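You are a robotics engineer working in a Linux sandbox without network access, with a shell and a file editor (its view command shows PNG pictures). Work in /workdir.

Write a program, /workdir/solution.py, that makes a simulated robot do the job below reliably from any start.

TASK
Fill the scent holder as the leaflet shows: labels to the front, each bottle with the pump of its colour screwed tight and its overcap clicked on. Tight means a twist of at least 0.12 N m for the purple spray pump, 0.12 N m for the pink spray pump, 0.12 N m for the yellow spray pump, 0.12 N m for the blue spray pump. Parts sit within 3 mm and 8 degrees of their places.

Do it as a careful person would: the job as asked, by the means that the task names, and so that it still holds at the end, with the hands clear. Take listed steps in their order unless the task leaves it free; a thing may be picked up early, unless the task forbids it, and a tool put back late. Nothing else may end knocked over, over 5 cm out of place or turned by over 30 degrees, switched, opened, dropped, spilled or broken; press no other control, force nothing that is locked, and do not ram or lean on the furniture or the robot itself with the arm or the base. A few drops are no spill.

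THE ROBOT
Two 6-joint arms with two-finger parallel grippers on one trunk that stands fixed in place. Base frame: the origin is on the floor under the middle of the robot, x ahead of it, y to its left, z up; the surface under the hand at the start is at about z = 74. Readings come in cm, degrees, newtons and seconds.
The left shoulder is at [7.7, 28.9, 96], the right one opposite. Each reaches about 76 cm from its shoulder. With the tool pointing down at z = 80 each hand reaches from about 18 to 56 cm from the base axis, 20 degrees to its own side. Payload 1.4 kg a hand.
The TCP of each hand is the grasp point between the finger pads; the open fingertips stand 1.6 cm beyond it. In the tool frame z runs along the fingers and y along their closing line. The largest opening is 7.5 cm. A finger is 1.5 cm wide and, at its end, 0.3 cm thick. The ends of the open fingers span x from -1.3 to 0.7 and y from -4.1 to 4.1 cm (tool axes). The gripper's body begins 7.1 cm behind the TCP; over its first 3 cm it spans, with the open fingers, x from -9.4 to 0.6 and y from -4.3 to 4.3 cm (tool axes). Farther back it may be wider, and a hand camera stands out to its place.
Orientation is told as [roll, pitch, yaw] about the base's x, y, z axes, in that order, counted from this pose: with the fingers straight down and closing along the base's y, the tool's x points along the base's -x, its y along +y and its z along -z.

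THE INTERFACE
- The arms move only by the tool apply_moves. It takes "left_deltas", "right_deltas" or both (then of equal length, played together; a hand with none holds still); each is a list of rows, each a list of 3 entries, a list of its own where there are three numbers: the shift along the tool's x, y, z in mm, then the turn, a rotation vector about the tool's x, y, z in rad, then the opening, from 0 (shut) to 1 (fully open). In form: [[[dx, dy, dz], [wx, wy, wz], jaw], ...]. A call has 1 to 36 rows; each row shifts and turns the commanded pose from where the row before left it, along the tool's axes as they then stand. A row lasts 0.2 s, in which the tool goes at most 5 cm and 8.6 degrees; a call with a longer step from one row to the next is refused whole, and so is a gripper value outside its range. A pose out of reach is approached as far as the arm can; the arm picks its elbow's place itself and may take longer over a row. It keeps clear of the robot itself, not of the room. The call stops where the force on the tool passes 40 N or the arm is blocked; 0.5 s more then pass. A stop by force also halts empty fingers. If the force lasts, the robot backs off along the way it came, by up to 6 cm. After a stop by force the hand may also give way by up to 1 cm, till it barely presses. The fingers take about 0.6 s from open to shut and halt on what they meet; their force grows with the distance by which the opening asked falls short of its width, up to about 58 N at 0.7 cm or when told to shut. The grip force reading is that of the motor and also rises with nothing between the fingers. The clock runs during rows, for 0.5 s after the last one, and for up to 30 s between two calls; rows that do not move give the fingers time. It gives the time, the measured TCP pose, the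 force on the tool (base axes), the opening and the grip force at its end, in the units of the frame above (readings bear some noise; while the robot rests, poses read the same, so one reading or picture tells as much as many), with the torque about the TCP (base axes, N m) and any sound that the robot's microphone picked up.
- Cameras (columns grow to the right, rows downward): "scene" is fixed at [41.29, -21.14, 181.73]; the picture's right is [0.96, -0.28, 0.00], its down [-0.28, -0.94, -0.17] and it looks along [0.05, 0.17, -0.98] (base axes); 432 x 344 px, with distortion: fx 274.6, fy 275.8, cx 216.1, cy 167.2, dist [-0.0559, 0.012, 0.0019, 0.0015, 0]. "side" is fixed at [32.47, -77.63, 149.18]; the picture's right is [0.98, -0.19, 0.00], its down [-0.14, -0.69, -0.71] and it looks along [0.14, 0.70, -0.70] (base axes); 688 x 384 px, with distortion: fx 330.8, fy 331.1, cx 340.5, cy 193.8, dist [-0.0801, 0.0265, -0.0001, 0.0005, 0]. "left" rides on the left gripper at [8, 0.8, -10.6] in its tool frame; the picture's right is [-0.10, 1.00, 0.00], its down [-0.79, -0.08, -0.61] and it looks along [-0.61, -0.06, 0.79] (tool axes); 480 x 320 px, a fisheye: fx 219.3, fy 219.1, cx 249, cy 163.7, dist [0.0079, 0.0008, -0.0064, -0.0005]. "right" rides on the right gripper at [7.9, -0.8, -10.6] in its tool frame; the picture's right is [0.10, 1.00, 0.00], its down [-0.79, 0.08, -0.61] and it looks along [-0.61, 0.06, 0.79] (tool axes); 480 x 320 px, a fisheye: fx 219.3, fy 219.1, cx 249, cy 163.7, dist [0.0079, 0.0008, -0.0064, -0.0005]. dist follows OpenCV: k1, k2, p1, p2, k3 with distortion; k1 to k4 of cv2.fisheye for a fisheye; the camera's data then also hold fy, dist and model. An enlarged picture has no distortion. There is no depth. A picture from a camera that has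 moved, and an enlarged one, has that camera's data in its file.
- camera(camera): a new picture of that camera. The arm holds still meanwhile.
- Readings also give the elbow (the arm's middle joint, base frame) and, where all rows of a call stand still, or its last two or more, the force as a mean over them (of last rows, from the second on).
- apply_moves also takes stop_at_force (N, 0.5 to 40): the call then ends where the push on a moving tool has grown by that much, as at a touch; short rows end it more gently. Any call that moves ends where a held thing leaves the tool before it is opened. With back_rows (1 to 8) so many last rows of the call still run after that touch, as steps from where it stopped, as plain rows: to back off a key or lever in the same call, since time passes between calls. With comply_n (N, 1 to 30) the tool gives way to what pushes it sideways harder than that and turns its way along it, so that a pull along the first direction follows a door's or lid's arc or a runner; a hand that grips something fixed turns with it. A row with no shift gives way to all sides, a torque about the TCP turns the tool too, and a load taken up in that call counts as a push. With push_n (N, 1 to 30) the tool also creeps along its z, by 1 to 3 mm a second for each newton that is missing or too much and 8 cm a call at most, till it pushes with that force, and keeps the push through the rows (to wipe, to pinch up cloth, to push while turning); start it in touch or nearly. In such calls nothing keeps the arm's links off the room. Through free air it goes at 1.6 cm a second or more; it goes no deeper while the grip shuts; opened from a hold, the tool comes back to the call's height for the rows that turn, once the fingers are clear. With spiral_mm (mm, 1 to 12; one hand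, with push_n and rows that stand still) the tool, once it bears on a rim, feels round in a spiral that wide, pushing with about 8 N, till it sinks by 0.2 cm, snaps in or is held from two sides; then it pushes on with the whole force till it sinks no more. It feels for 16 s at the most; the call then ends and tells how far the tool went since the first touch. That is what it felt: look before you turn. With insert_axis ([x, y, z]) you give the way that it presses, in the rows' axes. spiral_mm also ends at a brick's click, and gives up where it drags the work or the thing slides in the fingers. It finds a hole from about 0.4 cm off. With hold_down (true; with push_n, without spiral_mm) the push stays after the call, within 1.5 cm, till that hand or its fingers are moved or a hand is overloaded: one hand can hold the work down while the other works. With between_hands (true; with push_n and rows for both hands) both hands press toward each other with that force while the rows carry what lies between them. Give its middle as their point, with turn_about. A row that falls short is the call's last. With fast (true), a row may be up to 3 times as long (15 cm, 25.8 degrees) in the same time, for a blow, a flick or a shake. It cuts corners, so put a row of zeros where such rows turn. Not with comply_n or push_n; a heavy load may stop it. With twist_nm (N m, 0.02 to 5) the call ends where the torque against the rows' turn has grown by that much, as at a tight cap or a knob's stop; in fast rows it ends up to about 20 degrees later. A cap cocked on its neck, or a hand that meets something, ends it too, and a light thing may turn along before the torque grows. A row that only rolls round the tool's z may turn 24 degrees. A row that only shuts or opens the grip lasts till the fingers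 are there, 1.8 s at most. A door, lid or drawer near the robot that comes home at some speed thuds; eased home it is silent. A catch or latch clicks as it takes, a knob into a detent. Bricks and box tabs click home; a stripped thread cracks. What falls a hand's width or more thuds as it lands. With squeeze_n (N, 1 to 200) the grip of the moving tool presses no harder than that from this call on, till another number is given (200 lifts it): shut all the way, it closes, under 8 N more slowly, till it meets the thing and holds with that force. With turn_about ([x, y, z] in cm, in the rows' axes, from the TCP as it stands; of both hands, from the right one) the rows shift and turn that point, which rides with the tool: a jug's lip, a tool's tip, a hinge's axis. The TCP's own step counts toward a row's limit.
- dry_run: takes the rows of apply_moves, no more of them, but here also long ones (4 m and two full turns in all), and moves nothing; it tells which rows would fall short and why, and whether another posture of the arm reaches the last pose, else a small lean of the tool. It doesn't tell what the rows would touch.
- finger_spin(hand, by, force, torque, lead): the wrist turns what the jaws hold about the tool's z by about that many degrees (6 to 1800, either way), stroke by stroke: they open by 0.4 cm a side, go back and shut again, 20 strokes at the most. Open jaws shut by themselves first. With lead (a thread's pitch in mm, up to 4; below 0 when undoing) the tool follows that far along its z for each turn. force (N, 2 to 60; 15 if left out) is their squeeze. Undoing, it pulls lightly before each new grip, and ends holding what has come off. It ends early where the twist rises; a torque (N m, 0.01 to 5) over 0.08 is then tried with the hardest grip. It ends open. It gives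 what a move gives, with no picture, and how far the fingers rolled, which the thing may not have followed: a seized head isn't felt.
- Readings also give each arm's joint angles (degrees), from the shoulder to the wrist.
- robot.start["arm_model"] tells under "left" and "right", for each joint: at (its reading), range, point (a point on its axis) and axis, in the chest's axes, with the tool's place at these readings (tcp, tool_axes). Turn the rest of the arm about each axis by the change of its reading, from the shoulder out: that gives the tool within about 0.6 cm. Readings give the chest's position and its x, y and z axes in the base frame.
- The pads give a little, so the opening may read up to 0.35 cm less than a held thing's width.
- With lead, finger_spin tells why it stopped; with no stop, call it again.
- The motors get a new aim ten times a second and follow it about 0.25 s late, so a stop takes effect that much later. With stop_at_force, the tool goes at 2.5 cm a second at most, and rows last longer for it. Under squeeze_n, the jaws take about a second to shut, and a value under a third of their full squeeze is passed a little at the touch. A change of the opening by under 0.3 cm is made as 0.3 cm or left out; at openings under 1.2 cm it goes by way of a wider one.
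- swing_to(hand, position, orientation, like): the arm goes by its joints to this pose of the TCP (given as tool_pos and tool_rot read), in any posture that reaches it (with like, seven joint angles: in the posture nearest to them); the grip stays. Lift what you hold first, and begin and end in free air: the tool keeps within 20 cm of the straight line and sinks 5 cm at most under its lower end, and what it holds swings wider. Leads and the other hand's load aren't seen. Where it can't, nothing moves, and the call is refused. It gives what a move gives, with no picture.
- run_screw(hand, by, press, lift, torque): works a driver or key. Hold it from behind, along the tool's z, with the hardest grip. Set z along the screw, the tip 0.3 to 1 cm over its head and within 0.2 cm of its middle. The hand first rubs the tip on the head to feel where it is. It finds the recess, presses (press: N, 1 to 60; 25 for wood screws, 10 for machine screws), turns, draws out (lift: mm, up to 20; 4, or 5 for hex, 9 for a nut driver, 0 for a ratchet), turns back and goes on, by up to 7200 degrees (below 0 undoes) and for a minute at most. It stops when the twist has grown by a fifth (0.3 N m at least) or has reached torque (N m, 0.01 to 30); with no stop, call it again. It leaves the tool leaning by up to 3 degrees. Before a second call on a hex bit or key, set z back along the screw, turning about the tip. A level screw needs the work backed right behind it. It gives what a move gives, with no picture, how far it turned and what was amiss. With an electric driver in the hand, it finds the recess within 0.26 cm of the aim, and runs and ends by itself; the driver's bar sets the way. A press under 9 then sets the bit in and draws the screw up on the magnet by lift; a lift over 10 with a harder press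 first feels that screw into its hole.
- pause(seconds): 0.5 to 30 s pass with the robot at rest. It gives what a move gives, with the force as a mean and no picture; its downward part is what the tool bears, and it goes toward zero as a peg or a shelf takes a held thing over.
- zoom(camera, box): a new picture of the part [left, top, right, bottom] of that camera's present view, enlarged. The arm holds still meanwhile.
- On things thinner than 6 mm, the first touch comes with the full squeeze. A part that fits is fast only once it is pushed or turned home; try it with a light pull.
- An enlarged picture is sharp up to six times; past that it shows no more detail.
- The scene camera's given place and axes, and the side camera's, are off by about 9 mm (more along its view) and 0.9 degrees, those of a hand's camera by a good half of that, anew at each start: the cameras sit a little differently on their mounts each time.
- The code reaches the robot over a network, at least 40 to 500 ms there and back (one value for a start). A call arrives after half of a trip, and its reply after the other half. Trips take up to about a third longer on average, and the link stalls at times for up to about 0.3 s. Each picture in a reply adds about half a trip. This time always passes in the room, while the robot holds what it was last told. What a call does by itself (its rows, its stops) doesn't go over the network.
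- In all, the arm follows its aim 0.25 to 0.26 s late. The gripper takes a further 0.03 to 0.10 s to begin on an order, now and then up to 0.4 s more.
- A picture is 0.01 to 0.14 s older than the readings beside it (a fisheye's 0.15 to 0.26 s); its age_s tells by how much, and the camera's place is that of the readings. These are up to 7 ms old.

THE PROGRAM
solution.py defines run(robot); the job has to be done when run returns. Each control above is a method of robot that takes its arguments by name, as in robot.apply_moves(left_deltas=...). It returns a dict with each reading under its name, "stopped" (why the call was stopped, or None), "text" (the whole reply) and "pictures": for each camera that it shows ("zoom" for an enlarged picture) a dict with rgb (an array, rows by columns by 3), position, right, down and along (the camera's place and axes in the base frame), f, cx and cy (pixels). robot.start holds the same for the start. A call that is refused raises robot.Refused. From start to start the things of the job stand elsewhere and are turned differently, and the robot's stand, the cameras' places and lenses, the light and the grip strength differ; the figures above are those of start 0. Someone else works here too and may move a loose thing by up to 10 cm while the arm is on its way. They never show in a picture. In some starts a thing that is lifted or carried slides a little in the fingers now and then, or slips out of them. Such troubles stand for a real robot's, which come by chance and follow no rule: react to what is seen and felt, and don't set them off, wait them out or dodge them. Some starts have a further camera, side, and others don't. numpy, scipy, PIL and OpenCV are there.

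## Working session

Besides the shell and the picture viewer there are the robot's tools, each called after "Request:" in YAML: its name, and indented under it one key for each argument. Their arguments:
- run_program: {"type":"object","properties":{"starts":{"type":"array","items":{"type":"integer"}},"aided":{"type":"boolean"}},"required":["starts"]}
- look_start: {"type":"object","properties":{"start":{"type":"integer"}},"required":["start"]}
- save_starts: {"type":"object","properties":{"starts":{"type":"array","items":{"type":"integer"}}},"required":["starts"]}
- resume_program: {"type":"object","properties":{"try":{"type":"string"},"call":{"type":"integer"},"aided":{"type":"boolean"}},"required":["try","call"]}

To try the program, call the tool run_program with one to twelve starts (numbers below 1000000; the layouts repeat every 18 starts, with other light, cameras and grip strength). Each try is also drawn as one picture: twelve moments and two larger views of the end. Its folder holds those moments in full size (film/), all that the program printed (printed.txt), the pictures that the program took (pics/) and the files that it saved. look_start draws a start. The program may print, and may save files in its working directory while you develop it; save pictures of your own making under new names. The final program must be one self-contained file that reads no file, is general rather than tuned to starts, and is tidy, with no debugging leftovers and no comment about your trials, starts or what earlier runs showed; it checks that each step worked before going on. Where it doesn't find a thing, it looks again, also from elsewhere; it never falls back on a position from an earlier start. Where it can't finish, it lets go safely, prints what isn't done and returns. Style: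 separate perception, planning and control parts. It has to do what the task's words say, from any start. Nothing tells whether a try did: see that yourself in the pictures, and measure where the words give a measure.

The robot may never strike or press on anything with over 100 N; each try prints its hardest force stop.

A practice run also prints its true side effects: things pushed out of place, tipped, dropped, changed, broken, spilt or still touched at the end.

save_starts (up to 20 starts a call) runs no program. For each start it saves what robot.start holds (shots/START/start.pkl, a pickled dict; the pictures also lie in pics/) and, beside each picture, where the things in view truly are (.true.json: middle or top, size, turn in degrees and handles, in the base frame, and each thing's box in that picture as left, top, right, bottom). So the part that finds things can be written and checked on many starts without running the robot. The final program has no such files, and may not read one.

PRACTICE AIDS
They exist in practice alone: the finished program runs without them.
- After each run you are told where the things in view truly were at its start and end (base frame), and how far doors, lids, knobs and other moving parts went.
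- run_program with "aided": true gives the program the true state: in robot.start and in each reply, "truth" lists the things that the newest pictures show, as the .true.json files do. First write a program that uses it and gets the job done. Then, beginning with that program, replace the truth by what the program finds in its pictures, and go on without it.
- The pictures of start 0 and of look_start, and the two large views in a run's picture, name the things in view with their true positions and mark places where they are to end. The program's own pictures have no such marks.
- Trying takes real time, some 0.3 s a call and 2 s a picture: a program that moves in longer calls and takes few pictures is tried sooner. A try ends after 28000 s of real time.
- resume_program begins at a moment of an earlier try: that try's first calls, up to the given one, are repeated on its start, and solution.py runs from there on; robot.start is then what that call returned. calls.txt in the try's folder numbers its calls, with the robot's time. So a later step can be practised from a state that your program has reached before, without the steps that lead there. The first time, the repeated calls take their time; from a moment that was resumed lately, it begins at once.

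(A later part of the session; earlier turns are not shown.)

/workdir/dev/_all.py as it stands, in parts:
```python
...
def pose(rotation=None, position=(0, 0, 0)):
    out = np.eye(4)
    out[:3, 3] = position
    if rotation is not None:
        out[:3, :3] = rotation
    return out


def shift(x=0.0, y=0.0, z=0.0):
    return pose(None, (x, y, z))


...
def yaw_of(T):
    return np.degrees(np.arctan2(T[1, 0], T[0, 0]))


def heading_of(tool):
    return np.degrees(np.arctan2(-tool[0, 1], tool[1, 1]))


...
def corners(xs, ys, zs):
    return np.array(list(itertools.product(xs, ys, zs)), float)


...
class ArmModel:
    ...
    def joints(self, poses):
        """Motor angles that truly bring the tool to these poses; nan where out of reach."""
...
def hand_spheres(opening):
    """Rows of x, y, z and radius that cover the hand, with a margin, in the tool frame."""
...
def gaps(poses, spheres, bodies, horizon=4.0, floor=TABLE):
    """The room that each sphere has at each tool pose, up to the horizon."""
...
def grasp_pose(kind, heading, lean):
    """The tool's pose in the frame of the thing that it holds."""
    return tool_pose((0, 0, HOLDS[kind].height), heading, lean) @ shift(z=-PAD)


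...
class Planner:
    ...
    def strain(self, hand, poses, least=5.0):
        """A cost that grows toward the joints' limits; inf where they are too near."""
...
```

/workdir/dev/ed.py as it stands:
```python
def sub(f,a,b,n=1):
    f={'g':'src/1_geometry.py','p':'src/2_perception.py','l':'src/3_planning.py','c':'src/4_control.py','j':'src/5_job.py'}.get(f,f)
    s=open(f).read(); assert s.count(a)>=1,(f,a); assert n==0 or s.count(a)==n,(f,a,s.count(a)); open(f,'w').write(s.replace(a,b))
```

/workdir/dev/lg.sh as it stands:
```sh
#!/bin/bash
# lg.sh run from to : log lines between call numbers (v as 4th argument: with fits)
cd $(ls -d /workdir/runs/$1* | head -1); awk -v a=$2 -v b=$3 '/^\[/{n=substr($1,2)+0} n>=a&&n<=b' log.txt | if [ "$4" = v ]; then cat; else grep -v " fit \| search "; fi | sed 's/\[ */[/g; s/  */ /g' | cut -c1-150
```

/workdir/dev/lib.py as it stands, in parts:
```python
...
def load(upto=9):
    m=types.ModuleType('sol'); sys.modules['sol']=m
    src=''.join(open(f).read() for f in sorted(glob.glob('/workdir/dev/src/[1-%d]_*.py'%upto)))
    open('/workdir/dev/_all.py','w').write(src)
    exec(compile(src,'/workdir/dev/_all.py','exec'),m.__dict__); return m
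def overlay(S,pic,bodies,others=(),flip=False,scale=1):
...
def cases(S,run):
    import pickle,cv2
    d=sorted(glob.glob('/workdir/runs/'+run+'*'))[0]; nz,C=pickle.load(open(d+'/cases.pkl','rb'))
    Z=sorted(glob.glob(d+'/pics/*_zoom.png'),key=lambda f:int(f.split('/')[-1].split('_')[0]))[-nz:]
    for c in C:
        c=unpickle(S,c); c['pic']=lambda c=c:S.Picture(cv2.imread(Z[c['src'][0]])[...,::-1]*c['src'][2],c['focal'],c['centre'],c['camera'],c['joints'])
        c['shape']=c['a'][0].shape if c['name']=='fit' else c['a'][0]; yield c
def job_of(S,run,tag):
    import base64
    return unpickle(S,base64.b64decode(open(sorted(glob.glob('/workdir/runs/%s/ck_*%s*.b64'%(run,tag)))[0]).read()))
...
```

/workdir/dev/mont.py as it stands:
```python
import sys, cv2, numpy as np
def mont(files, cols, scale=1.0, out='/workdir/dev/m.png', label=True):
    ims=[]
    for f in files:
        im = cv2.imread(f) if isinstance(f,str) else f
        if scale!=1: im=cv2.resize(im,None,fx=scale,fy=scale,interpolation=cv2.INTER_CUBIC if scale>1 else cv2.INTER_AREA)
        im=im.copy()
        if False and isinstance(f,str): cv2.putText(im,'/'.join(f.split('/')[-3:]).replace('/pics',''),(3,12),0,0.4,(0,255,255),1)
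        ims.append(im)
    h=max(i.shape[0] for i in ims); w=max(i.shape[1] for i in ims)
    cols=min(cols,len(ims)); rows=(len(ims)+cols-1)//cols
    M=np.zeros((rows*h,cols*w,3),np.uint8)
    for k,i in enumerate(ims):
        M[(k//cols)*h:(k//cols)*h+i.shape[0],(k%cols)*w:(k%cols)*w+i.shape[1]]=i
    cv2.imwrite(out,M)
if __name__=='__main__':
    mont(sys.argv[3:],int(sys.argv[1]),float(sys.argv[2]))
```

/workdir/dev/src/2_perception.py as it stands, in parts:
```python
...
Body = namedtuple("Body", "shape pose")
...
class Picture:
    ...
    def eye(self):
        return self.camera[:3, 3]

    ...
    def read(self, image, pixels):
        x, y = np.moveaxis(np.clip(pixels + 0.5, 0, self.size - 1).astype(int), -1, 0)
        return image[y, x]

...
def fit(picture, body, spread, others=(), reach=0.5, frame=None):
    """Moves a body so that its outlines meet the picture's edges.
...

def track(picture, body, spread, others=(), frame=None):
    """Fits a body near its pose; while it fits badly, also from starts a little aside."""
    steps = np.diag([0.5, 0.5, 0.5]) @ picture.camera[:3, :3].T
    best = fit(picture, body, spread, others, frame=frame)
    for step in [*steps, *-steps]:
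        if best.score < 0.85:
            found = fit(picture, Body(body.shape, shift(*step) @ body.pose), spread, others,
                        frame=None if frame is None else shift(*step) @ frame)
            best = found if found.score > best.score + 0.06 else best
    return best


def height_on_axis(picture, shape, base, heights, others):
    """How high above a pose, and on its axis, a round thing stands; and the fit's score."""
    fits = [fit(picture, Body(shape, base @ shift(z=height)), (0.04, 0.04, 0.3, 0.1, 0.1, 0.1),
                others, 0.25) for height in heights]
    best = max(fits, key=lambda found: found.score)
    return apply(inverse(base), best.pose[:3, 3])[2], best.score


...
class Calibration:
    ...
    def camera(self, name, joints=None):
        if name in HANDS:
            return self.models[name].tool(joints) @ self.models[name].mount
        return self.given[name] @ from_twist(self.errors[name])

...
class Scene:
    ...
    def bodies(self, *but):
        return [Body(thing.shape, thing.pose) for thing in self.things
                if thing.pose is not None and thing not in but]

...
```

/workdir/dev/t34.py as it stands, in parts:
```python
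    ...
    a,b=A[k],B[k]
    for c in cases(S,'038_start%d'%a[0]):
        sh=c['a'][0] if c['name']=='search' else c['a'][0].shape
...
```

View /workdir/dev/m.png

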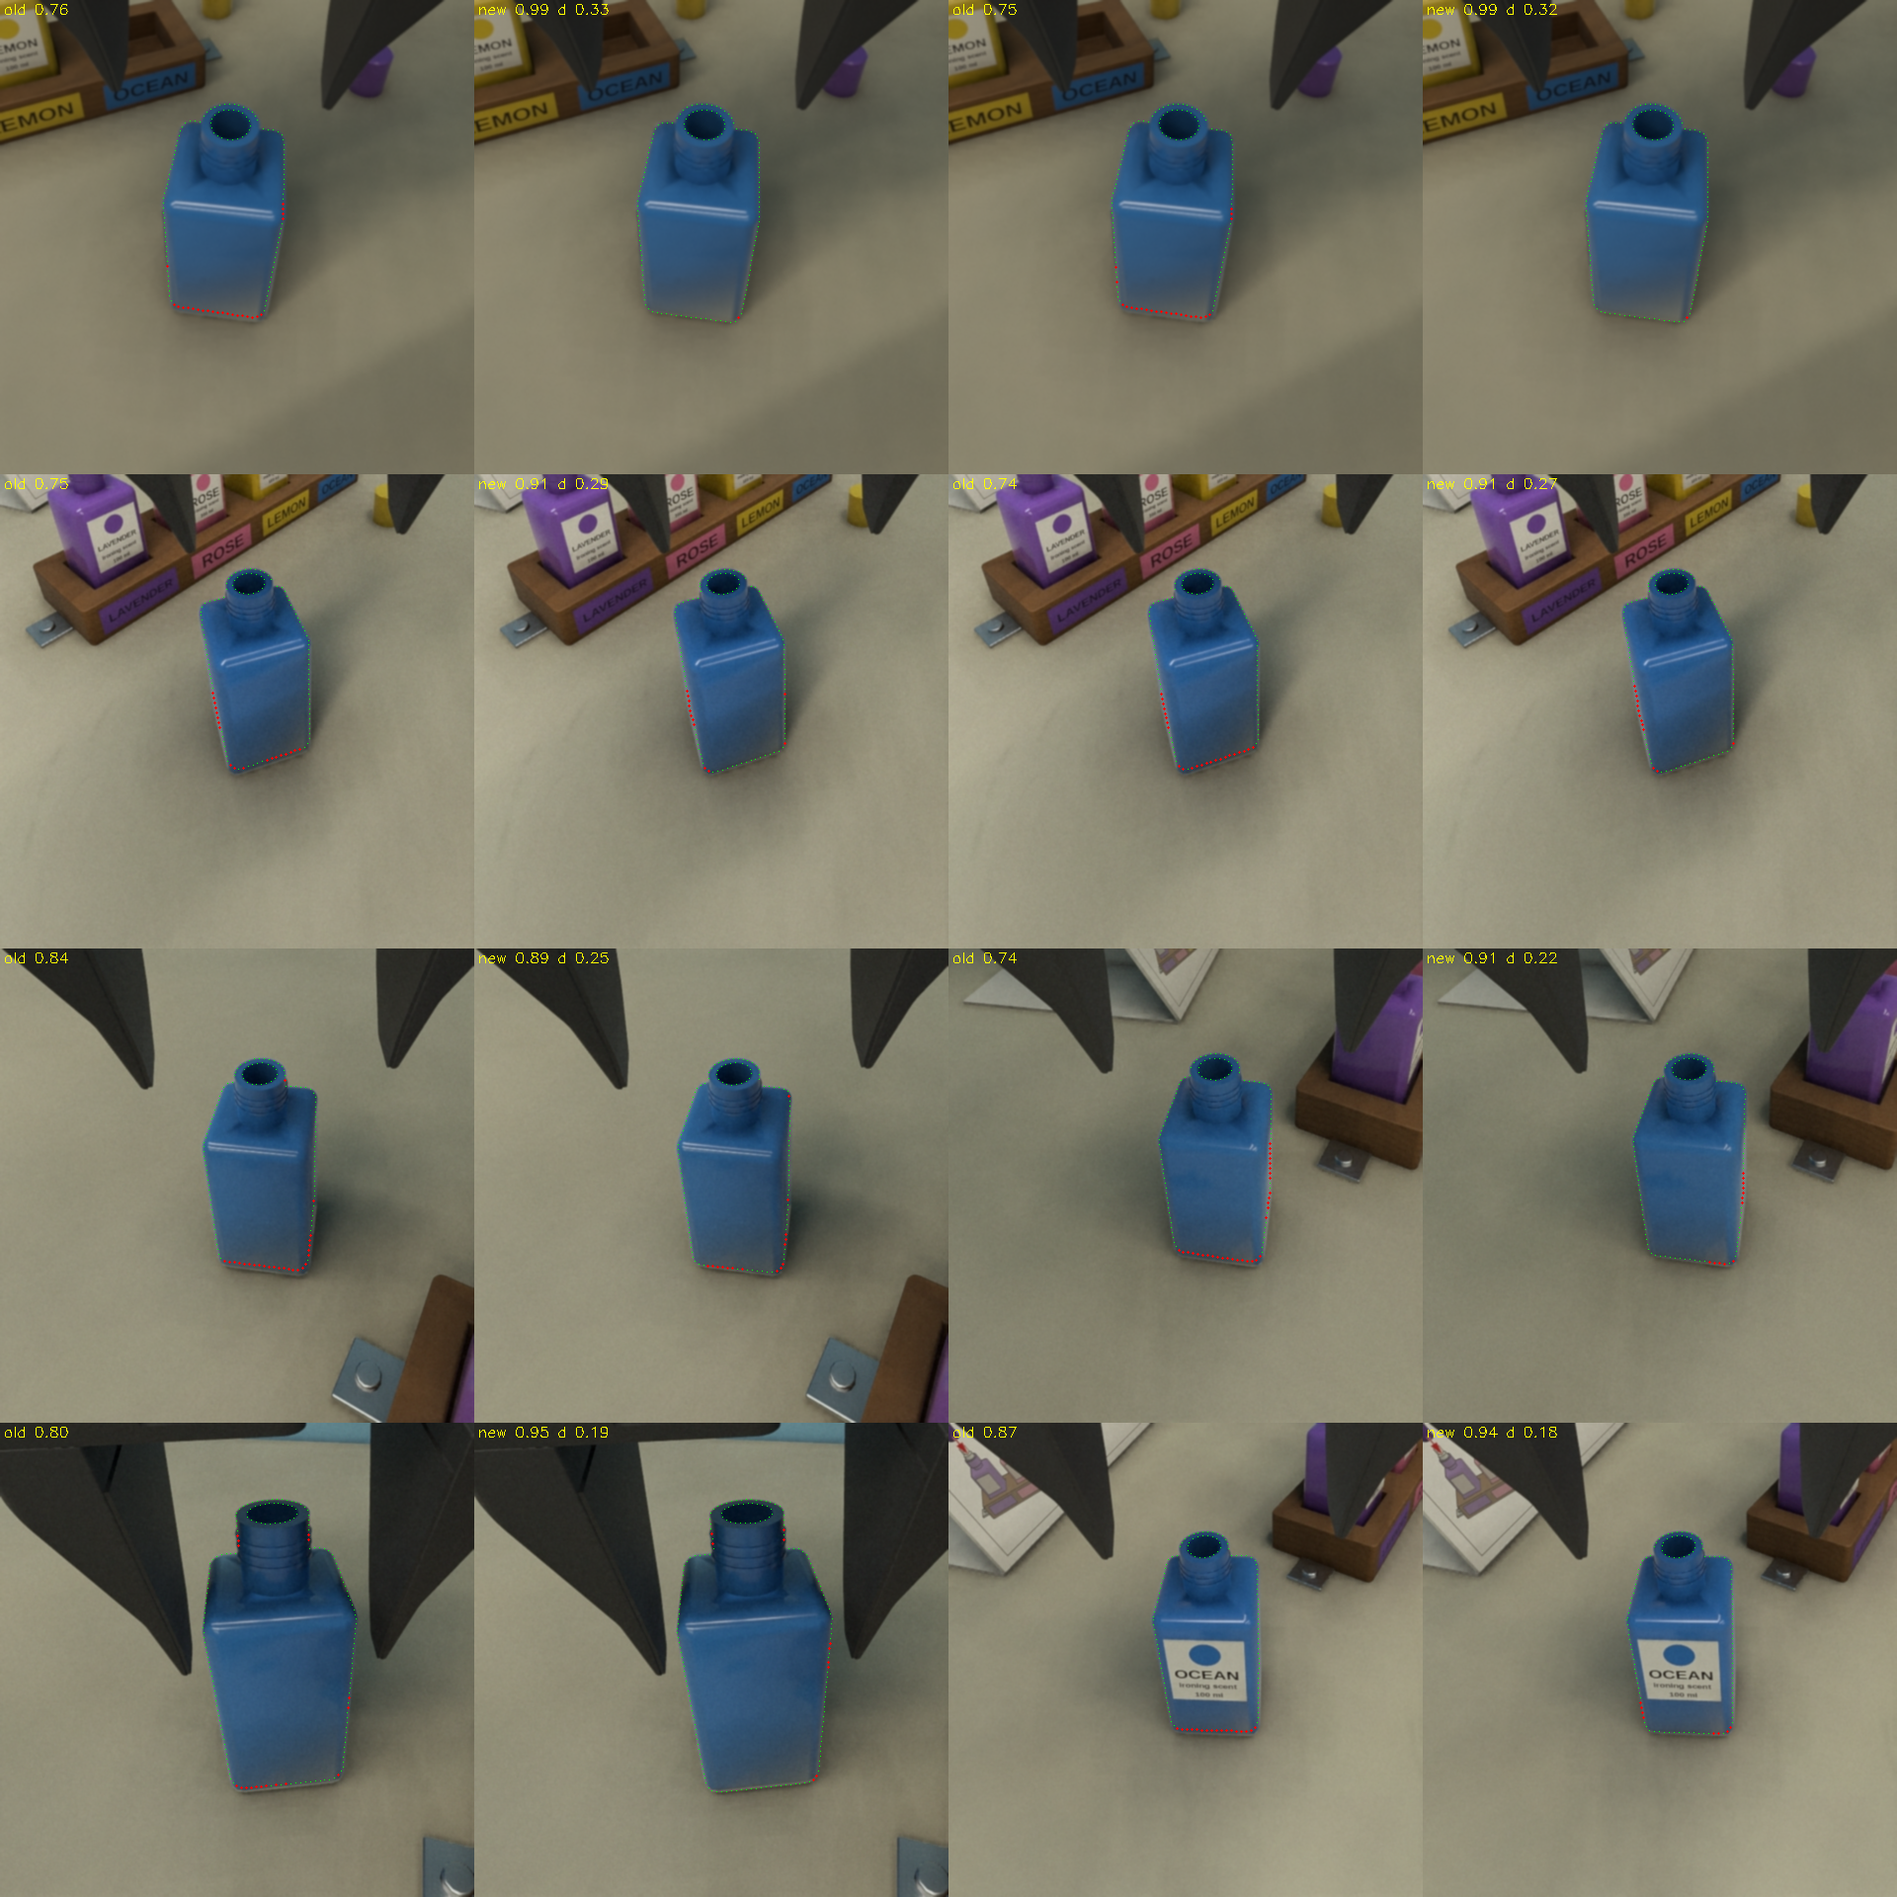

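```bash
cd /workdir/dev && python3 - <<'E'
from ed import sub
s=open('src/2_perception.py').read()
a=s.index('def track'); b=s.index('def height_on_axis')
s=s[:a]+'''def track(picture, body, spread, others=(), frame=None):
    """Fits a body near its pose; while it fits badly, also from starts ever farther aside."""
    aside = sorted(corners(*[np.linspace(-1.8, 1.8, 5)] * 2, [0]), key=np.linalg.norm)[1:]
    best = fit(picture, body, spread, others, frame=frame)
    for steps, enough in (([*np.eye(3) / 2, *-np.eye(3) / 2], 0.85), (aside, 0.7)):
        for step in steps @ picture.camera[:3, :3].T:
            if best.score < enough:
                found = fit(picture, Body(body.shape, shift(*step) @ body.pose), spread, others,
                            frame=None if frame is None else shift(*step) @ frame)
                best = found if found.score > best.score + 0.06 else best
    return best


'''+s[b:]
open('src/2_perception.py','w').write(s)
E
cat > t35.py <<'E'
from lib import *
S=load(); import numpy as np,time,cv2
np.set_printoptions(precision=2,suppress=True)
ims=[]
for s in (2,4,10,12,1,5,6,7,9,11):
    k=0
    for c in cases(S,'038_start%d'%s):
        if c['name']=='fit' and c['r'].score<0.55 and c['src'][1] in S.HANDS and tuple(c['a'][1])==(0.5, 0.5, 0.4, 0.6, 0.6, 3):
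            k+=1
            if s==2 and k%5!=1: continue
            pic=c['pic'](); t=time.time(); r=S.track(pic,*c['a'],**c['k'])
            print(s,c['n'],c['src'][1],'%.2f -> %.2f'%(c['r'].score,r.score),(r.pose-c['a'][0].pose)[:3,3],'%.1fs'%(time.time()-t))
            if len(ims)<12 and (k<8 or s>2):
                im=overlay(S,pic,[S.Body(c['a'][0].shape,r.pose)],c['a'][2],True).copy(); cv2.putText(im,'%d %d %.2f'%(s,c['n'],r.score),(3,14),0,0.5,(0,255,255),1); ims.append(im)
while len(ims)%4: ims.append(ims[0]*0)
cv2.imwrite('m.png',np.vstack([np.hstack(ims[i:i+4]) for i in range(0,len(ims),4)]))
E
python3 t35.py
```

```text
2 511 left 0.10 -> 0.93 [-1.12  0.29  0.16] 0.4s
2 591 left 0.12 -> 0.93 [-1.07  0.54  0.17] 0.4s
2 671 left 0.11 -> 0.94 [-0.98  0.53  0.16] 0.4s
2 800 left 0.14 -> 0.47 [-0.84  0.79 -0.64] 1.2s
2 925 left 0.17 -> 0.72 [-1.06  0.64  0.16] 0.4s
2 1016 left 0.16 -> 0.36 [-0.77  0.92 -0.74] 1.2s
4 535 left 0.14 -> 0.54 [-0.9   0.39 -0.61] 1.1s
10 762 right 0.31 -> 0.41 [0.34 0.09 0.08] 0.8s
10 1121 right 0.23 -> 0.67 [0.98 0.43 0.09] 1.1s
10 1623 right 0.14 -> 0.89 [0.92 0.24 0.51] 0.5s
12 1311 right 0.54 -> 0.65 [-0.03 -0.11  0.11] 1.2s
```

View /workdir/dev/m.png

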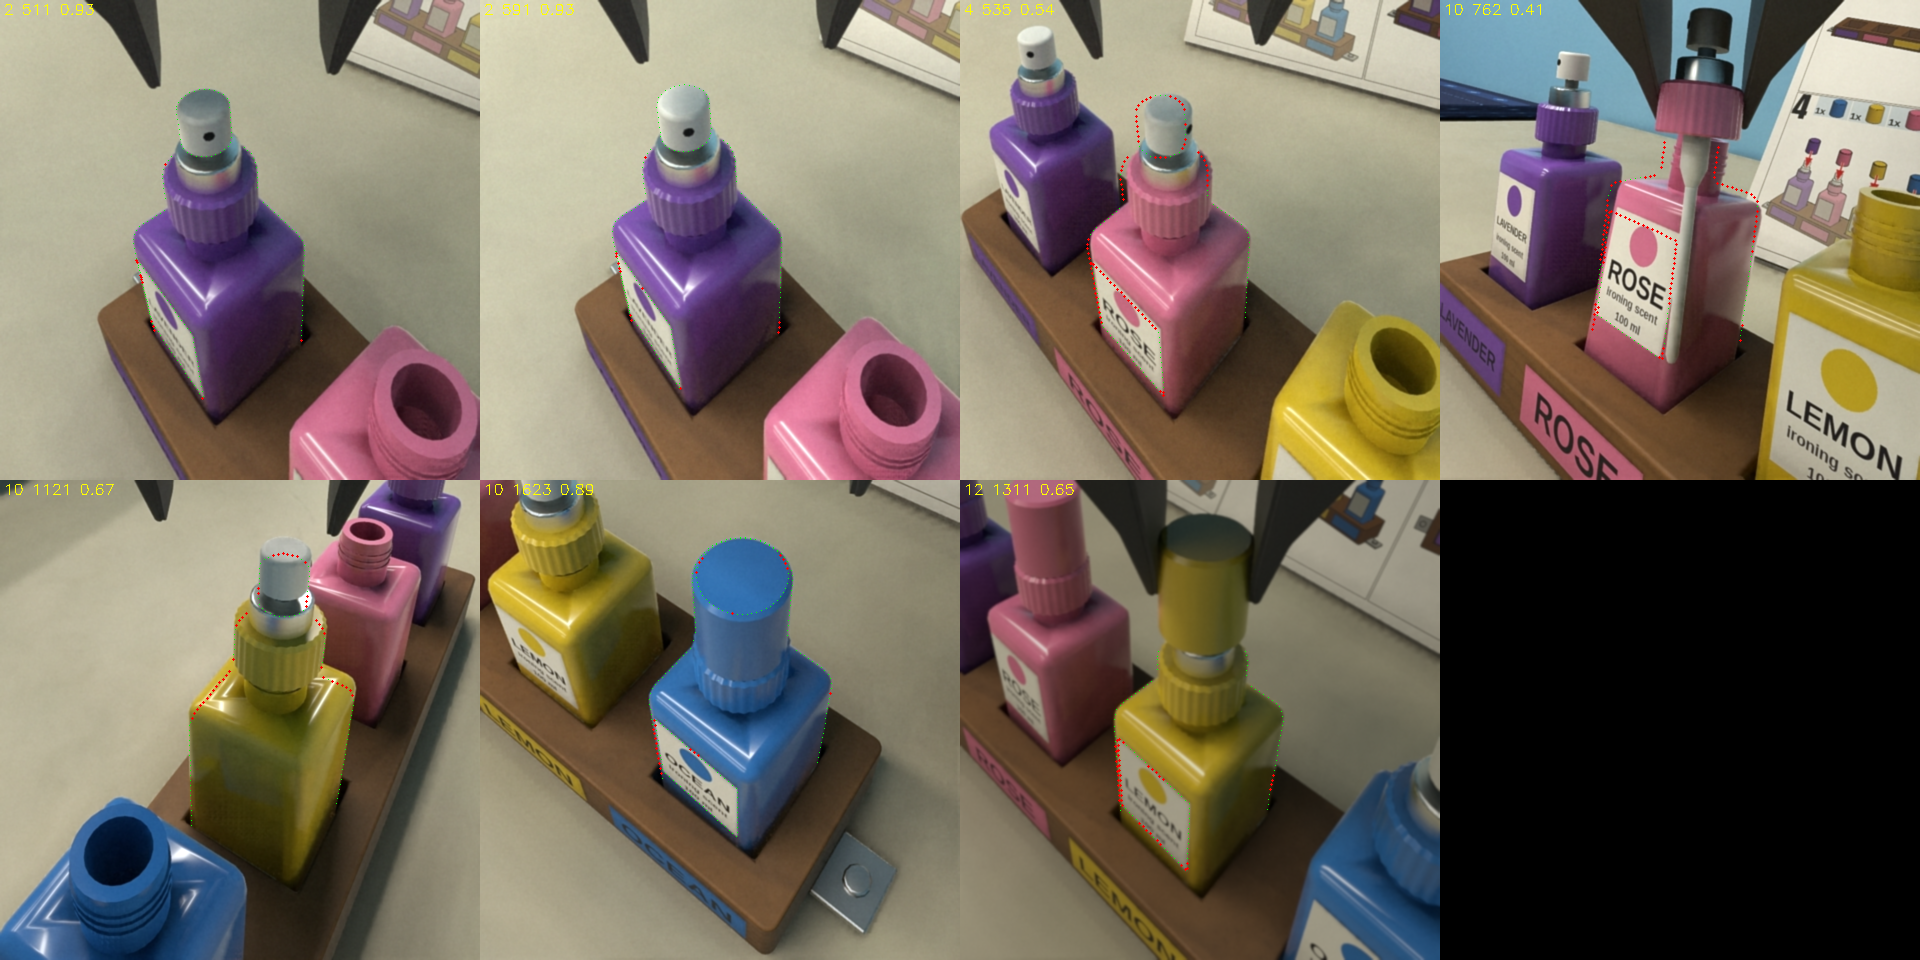

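```bash
cd /workdir/dev && python3 - <<'E'
s=open('src/2_perception.py').read()
a=s.index('def track'); b=s.index('def height_on_axis')
s=s[:a]+'''def track(picture, body, spread, others=(), frame=None):
    """Fits a body near its pose; while it fits badly, also from starts ever farther aside."""
    near = np.vstack([np.eye(3), -np.eye(3)]) / 2
    far = sorted(corners(*[np.linspace(-1.8, 1.8, 7)] * 2, [0]), key=np.linalg.norm)[5:]
    best, origin = fit(picture, body, spread, others, frame=frame), np.zeros(3)
    for steps, enough in ((near, 0.85), (far, 0.75), (near, 0.8)):
        for step in origin + steps @ picture.camera[:3, :3].T:
            if best.score < enough:
                found = fit(picture, Body(body.shape, shift(*step) @ body.pose), spread, others,
                            frame=None if frame is None else shift(*step) @ frame)
                best = found if found.score > best.score + 0.06 else best
        if steps is far:
            origin = best.pose[:3, 3] - body.pose[:3, 3]
    return best


'''+s[b:]
open('src/2_perception.py','w').write(s)
E
sed -i 's/k%5!=1/k%3!=1/; s/(k<8 or s>2)/(k>12 or s>2)/' t35.py; python3 t35.py
```

```text
2 511 left 0.10 -> 0.93 [-1.12  0.29  0.16] 0.4s
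2 559 left 0.10 -> 0.93 [-0.98  0.51  0.16] 0.4s
2 607 left 0.13 -> 0.93 [-0.94  0.53  0.17] 0.4s
2 655 left 0.12 -> 0.94 [-0.94  0.5   0.15] 0.4s
2 703 left 0.14 -> 0.94 [-0.97  0.47  0.22] 0.4s
2 800 left 0.14 -> 0.84 [-1.19  0.62  0.19] 0.5s
2 872 left 0.17 -> 0.88 [-1.35  0.55  0.27] 0.7s
2 943 left 0.15 -> 0.83 [-1.39  0.64  0.22] 0.7s
2 998 left 0.14 -> 0.87 [-1.34  0.52  0.28] 0.7s
4 535 left 0.14 -> 0.53 [-0.9   0.39 -0.6 ] 1.9s
10 762 right 0.31 -> 0.41 [0.34 0.09 0.08] 1.4s
10 1121 right 0.23 -> 0.99 [0.97 0.46 0.66] 0.5s
10 1623 right 0.14 -> 0.89 [0.92 0.24 0.5 ] 0.4s
12 1311 right 0.54 -> 0.65 [-0.03 -0.11  0.11] 2.1s
```

View /workdir/dev/m.png

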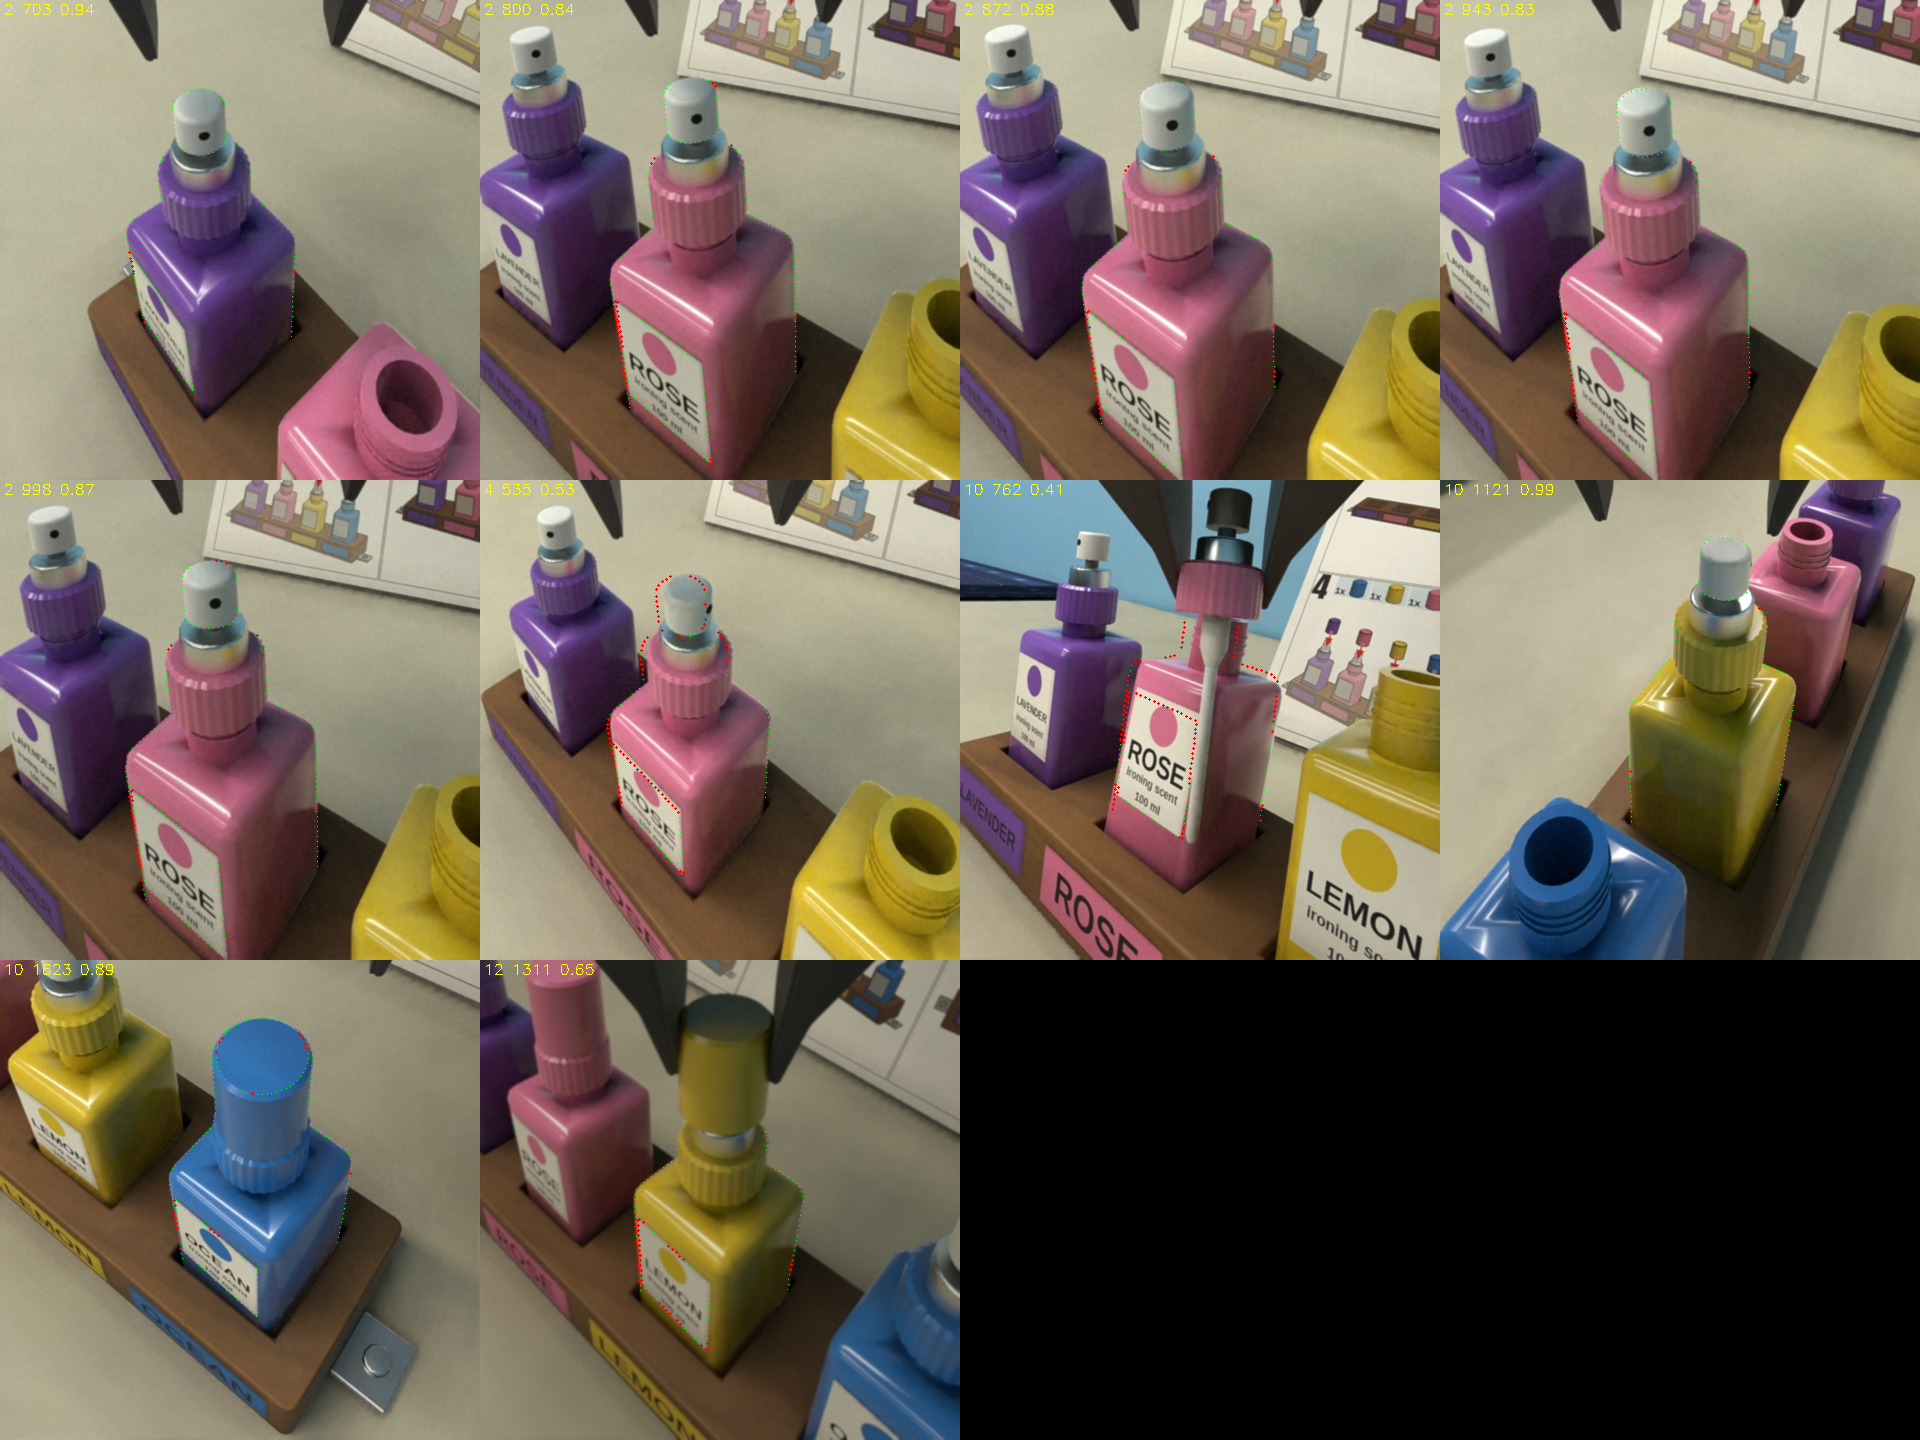

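```bash
cd /workdir/dev && python3 - <<'E'
s=open('src/2_perception.py').read()
a=s.index('def track'); b=s.index('def height_on_axis')
s=s[:a]+'''def track(picture, body, spread, others=(), frame=None):
    """Fits a body near its pose; while it fits badly, also from starts ever farther aside."""
    near = np.vstack([np.eye(3), -np.eye(3)]) / 2
    far = sorted(corners(*[np.linspace(-1.8, 1.8, 7)] * 2, [0]), key=np.linalg.norm)
    loose = np.maximum(spread, (0.8, 0.8, 0.8, 2, 2, 2))
    best = fit(picture, body, spread, others, frame=frame)
    for steps, leeway, enough in ((near, spread, 0.85), (far, loose, 0.72)):
        for step in steps @ picture.camera[:3, :3].T:
            if best.score < enough:
                found = fit(picture, Body(body.shape, shift(*step) @ body.pose), leeway, others,
                            frame=None if frame is None else shift(*step) @ frame)
                best = found if found.score > best.score + 0.06 else best
    return best


'''+s[b:]
open('src/2_perception.py','w').write(s)
E
sed -i "s/'%.1fs'%(time.time()-t))/'%.1fs'%(time.time()-t),np.degrees(S.to_twist(r.pose@S.inverse(c['a'][0].pose))[3:]))/" t35.py; python3 t35.py
```

```text
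2 511 left 0.10 -> 0.93 [-1.13  0.27  0.15] 0.6s [-0.31  0.45 -0.04]
2 559 left 0.10 -> 0.94 [-0.98  0.5   0.16] 0.6s [-0.06  0.16  0.3 ]
2 607 left 0.13 -> 0.93 [-0.95  0.52  0.16] 0.6s [-0.21  0.29  0.28]
2 655 left 0.12 -> 0.95 [-0.95  0.5   0.14] 0.6s [-0.24  0.28  0.29]
2 703 left 0.14 -> 0.94 [-0.97  0.46  0.21] 0.6s [-0.19  0.22  0.23]
2 800 left 0.14 -> 0.84 [-1.19  0.64  0.22] 0.7s [ 0.49 -0.14  0.27]
2 872 left 0.17 -> 0.72 [-1.22  0.61  0.23] 0.7s [ 0.25 -0.28 -0.53]
2 943 left 0.15 -> 0.89 [-1.41  0.62  0.28] 0.9s [0.29 0.14 0.06]
2 998 left 0.14 -> 0.87 [-1.34  0.51  0.3 ] 0.7s [0.23 0.01 0.  ]
4 535 left 0.14 -> 0.87 [-0.98  0.51 -0.69] 0.6s [ 1.02  1.85 -0.05]
10 762 right 0.31 -> 0.57 [ 0.23  0.27 -0.03] 1.5s [ 1.84  2.58 -0.4 ]
10 1121 right 0.23 -> 0.98 [0.97 0.47 0.67] 0.7s [0.53 0.04 0.42]
10 1623 right 0.14 -> 0.89 [0.92 0.25 0.52] 0.6s [ 0.33 -0.4  -2.62]
12 1311 right 0.54 -> 0.65 [-0.03 -0.11  0.11] 2.3s [ 0.13  0.26 -2.63]
```

```bash
cd /workdir/dev && ./lg.sh 038_start8 40 60 | head -30; cat > t36.py <<'E'
from lib import *
S=load(); import numpy as np
np.set_printoptions(precision=1,suppress=True,linewidth=200)
job=job_of(S,'038_start8','rec'); P=job.planner; th=job.scene.bottles['purple']
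print(th.pose[:3,3],S.yaw_of(th.pose),th.label_odds, job.scene.leaflet.pose[:3,3],S.yaw_of(job.scene.leaflet.pose))
for hd in range(0,360,90):
  for lean in range(20,91,10):
    T=th.pose@S.grasp_pose('bottle',hd,lean)
    if abs(S.heading_of(T))>100: continue
    room=S.gaps(T[None],S.hand_spheres(6.2),job.scene.bodies(th),1.0)[0]
    print(round(S.heading_of(T)),lean,np.degrees(P.models['left'].joints(T)[0]),P.strain('left',T),P.strain('left',S.shift(z=7)@T),room.min().round(2),S.hand_spheres(6.2)[room.argmin()])
E
python3 t36.py; python3 - <<'E'
import json,glob,numpy as np
for s in range(18):
    f=glob.glob('/workdir/shots/%d/**/*scene*.true.json'%s,recursive=True)[0]; t=json.load(open(f))
    t=t if isinstance(t,list) else t.get('things',t)
    if s==0: print(t[:2] if isinstance(t,list) else t)
    break
E
```

```text
[43 65s] go right xyz [40. 1. 93.5] head -4 lean 10
[45 69s] go right xyz [34.1 6.5 86.8] head 14 lean 40
[47 73s] go right xyz [33.6 -6.3 88.7] head 40 lean 40
[49 78s] go right xyz [42.9 -9.9 87.7] head 70 lean 30
[51 81s] go right xyz [44.6 -0. 89.3] head 70 lean 10
[53 85s] go right xyz [42.8 5.5 86.2] head 38 lean 20
[55 89s] holder xyz [46.97 3.68 74. ] yaw 0.1 lean 0.0
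[55 89s] leaflet xyz [66.73 -4.88 74.11] yaw -7.7 lean 0.4
[55 89s] stand xyz [53.76 -31.13 74.02] yaw 75.5 lean 0.2
[55 89s] purple bottle xyz [69.03 25.3 74. ] yaw 77.3 lean 0.0
[55 89s] pink bottle xyz [49.85 30.12 74. ] yaw 22.2 lean 0.0
[55 89s] yellow bottle xyz [32.57 27.08 74. ] yaw 44.6 lean 0.1
[55 89s] blue bottle xyz [59.48 16.03 74. ] yaw 12.3 lean 0.0
[55 89s] purple pump xyz [53.12 -33.92 81.42] yaw 73.2 lean 0.2
[55 89s] pink pump xyz [55.85 -23.13 81.43] yaw 76.1 lean 0.2
[55 89s] yellow pump xyz [51.81 -39.35 81.42] yaw 73.6 lean 0.2
[55 89s] blue pump xyz [54.48 -28.53 81.42] yaw 73.1 lean 0.2
[55 89s] purple cap xyz [36.04 -23.49 74. ] yaw 0.1 lean 0.0
[55 89s] pink cap xyz [32.55 -32.64 74. ] yaw -1.8 lean 0.0
[55 89s] yellow cap xyz [41.22 -6.92 74. ] yaw 0.0 lean 0.0
[55 89s] blue cap xyz [38.39 -31.29 74. ] yaw -0.8 lean 0.0
[55 89s] CHECKPOINT cal
[55 89s] INSTALL purple bottle
[55 89s] inspect purple bottle
[55 89s] go right xyz [19. -50. 97.] head -58 lean 0
[57 100s] go left xyz [62.4 25.4 88.6] head -4 lean 30
[59 107s] SETBACK no hand can bring the purple bottle to its place ['work', 'install', 'carry', 'transfer']
[59 107s] TROUBLE purple bottle no hand can bring the purple bottle to its place
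[59 107s] CHECKPOINT rec
[59 107s] recover purple bottle
[68.9 25.2 74. ] -101.90191624275677 [5.6 0.  0.  0. ] [66.7 -4.9 74.1] -7.663176945321877
-12 20 [nan nan nan nan nan nan] [inf] [inf] 1.0 [0.6 3.3 1.6 0.1]
-12 30 [nan nan nan nan nan nan] [inf] [inf] 1.0 [0.6 3.3 1.6 0.1]
-12 40 [ 3.9 64.5 51.1 21.3 86.4 -8.2] [0.] [0.1] -0.57 [  8.6   0.  -11.4   3. ]
-12 50 [ 3.5 57.1 71.7 -2.  84.9 -7.4] [0.] [0.] -1.02 [  8.6   0.  -11.4   3. ]
-12 60 [  3.1  54.7  84.9 -22.8  83.6  -6.3] [0.] [0.] -1.02 [  8.6   0.  -11.4   3. ]
-12 70 [  2.7  55.9  93.4 -42.5  82.5  -4.9] [0.] [0.] -1.27 [  8.6   0.  -11.4   3. ]
-12 80 [  2.3  60.1  97.6 -61.1  81.7  -3.2] [0.] [0.] -3.73 [  8.6   0.  -11.4   3. ]
-12 90 [  2.1  66.8  97.6 -77.9  81.3  -1.4] [0.4] [0.1] -6.0 [  8.6   0.  -11.4   3. ]
78 20 [nan nan nan nan nan nan] [inf] [inf] 1.0 [0.6 3.3 1.6 0.1]
78 30 [nan nan nan nan nan nan] [inf] [inf] 1.0 [0.6 3.3 1.6 0.1]
78 40 [nan nan nan nan nan nan] [inf] [inf] 1.0 [0.6 3.3 1.6 0.1]
78 50 [nan nan nan nan nan nan] [inf] [inf] 1.0 [0.6 3.3 1.6 0.1]
78 60 [nan nan nan nan nan nan] [inf] [inf] 1.0 [0.6 3.3 1.6 0.1]
78 70 [nan nan nan nan nan nan] [inf] [inf] -1.27 [  8.6   0.  -11.4   3. ]
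78 80 [nan nan nan nan nan nan] [inf] [inf] -3.73 [  8.6   0.  -11.4   3. ]
78 90 [nan nan nan nan nan nan] [inf] [inf] -6.0 [  8.6   0.  -11.4   3. ]
[{'name': 'purple scent bottle', 'centre': [50.6, 32.9, 78.9], 'size': [4.2, 4.2, 9.8], 'yaw': -104.0, 'tilt': 0, 'foot_top_z': [74.0, 83.8], 'box': [192, 66, 204, 85]}, {'name': 'pink scent bottle', 'centre': [60.2, 10.0, 78.9], 'size': [4.2, 4.2, 9.8], 'yaw': 167.0, 'tilt': 0, 'foot_top_z': [74.0, 83.8], 'box': [232, 112, 244, 128]}]
```

```bash
cd /workdir/dev && python3 mont.py 2 1.2 ../runs/038_start8/o005[0-9]_*.jpg $(ls ../shots/8/pics/*scene*.png ../shots/8/pics/*left*.png) 
```

```text
(no output)
```

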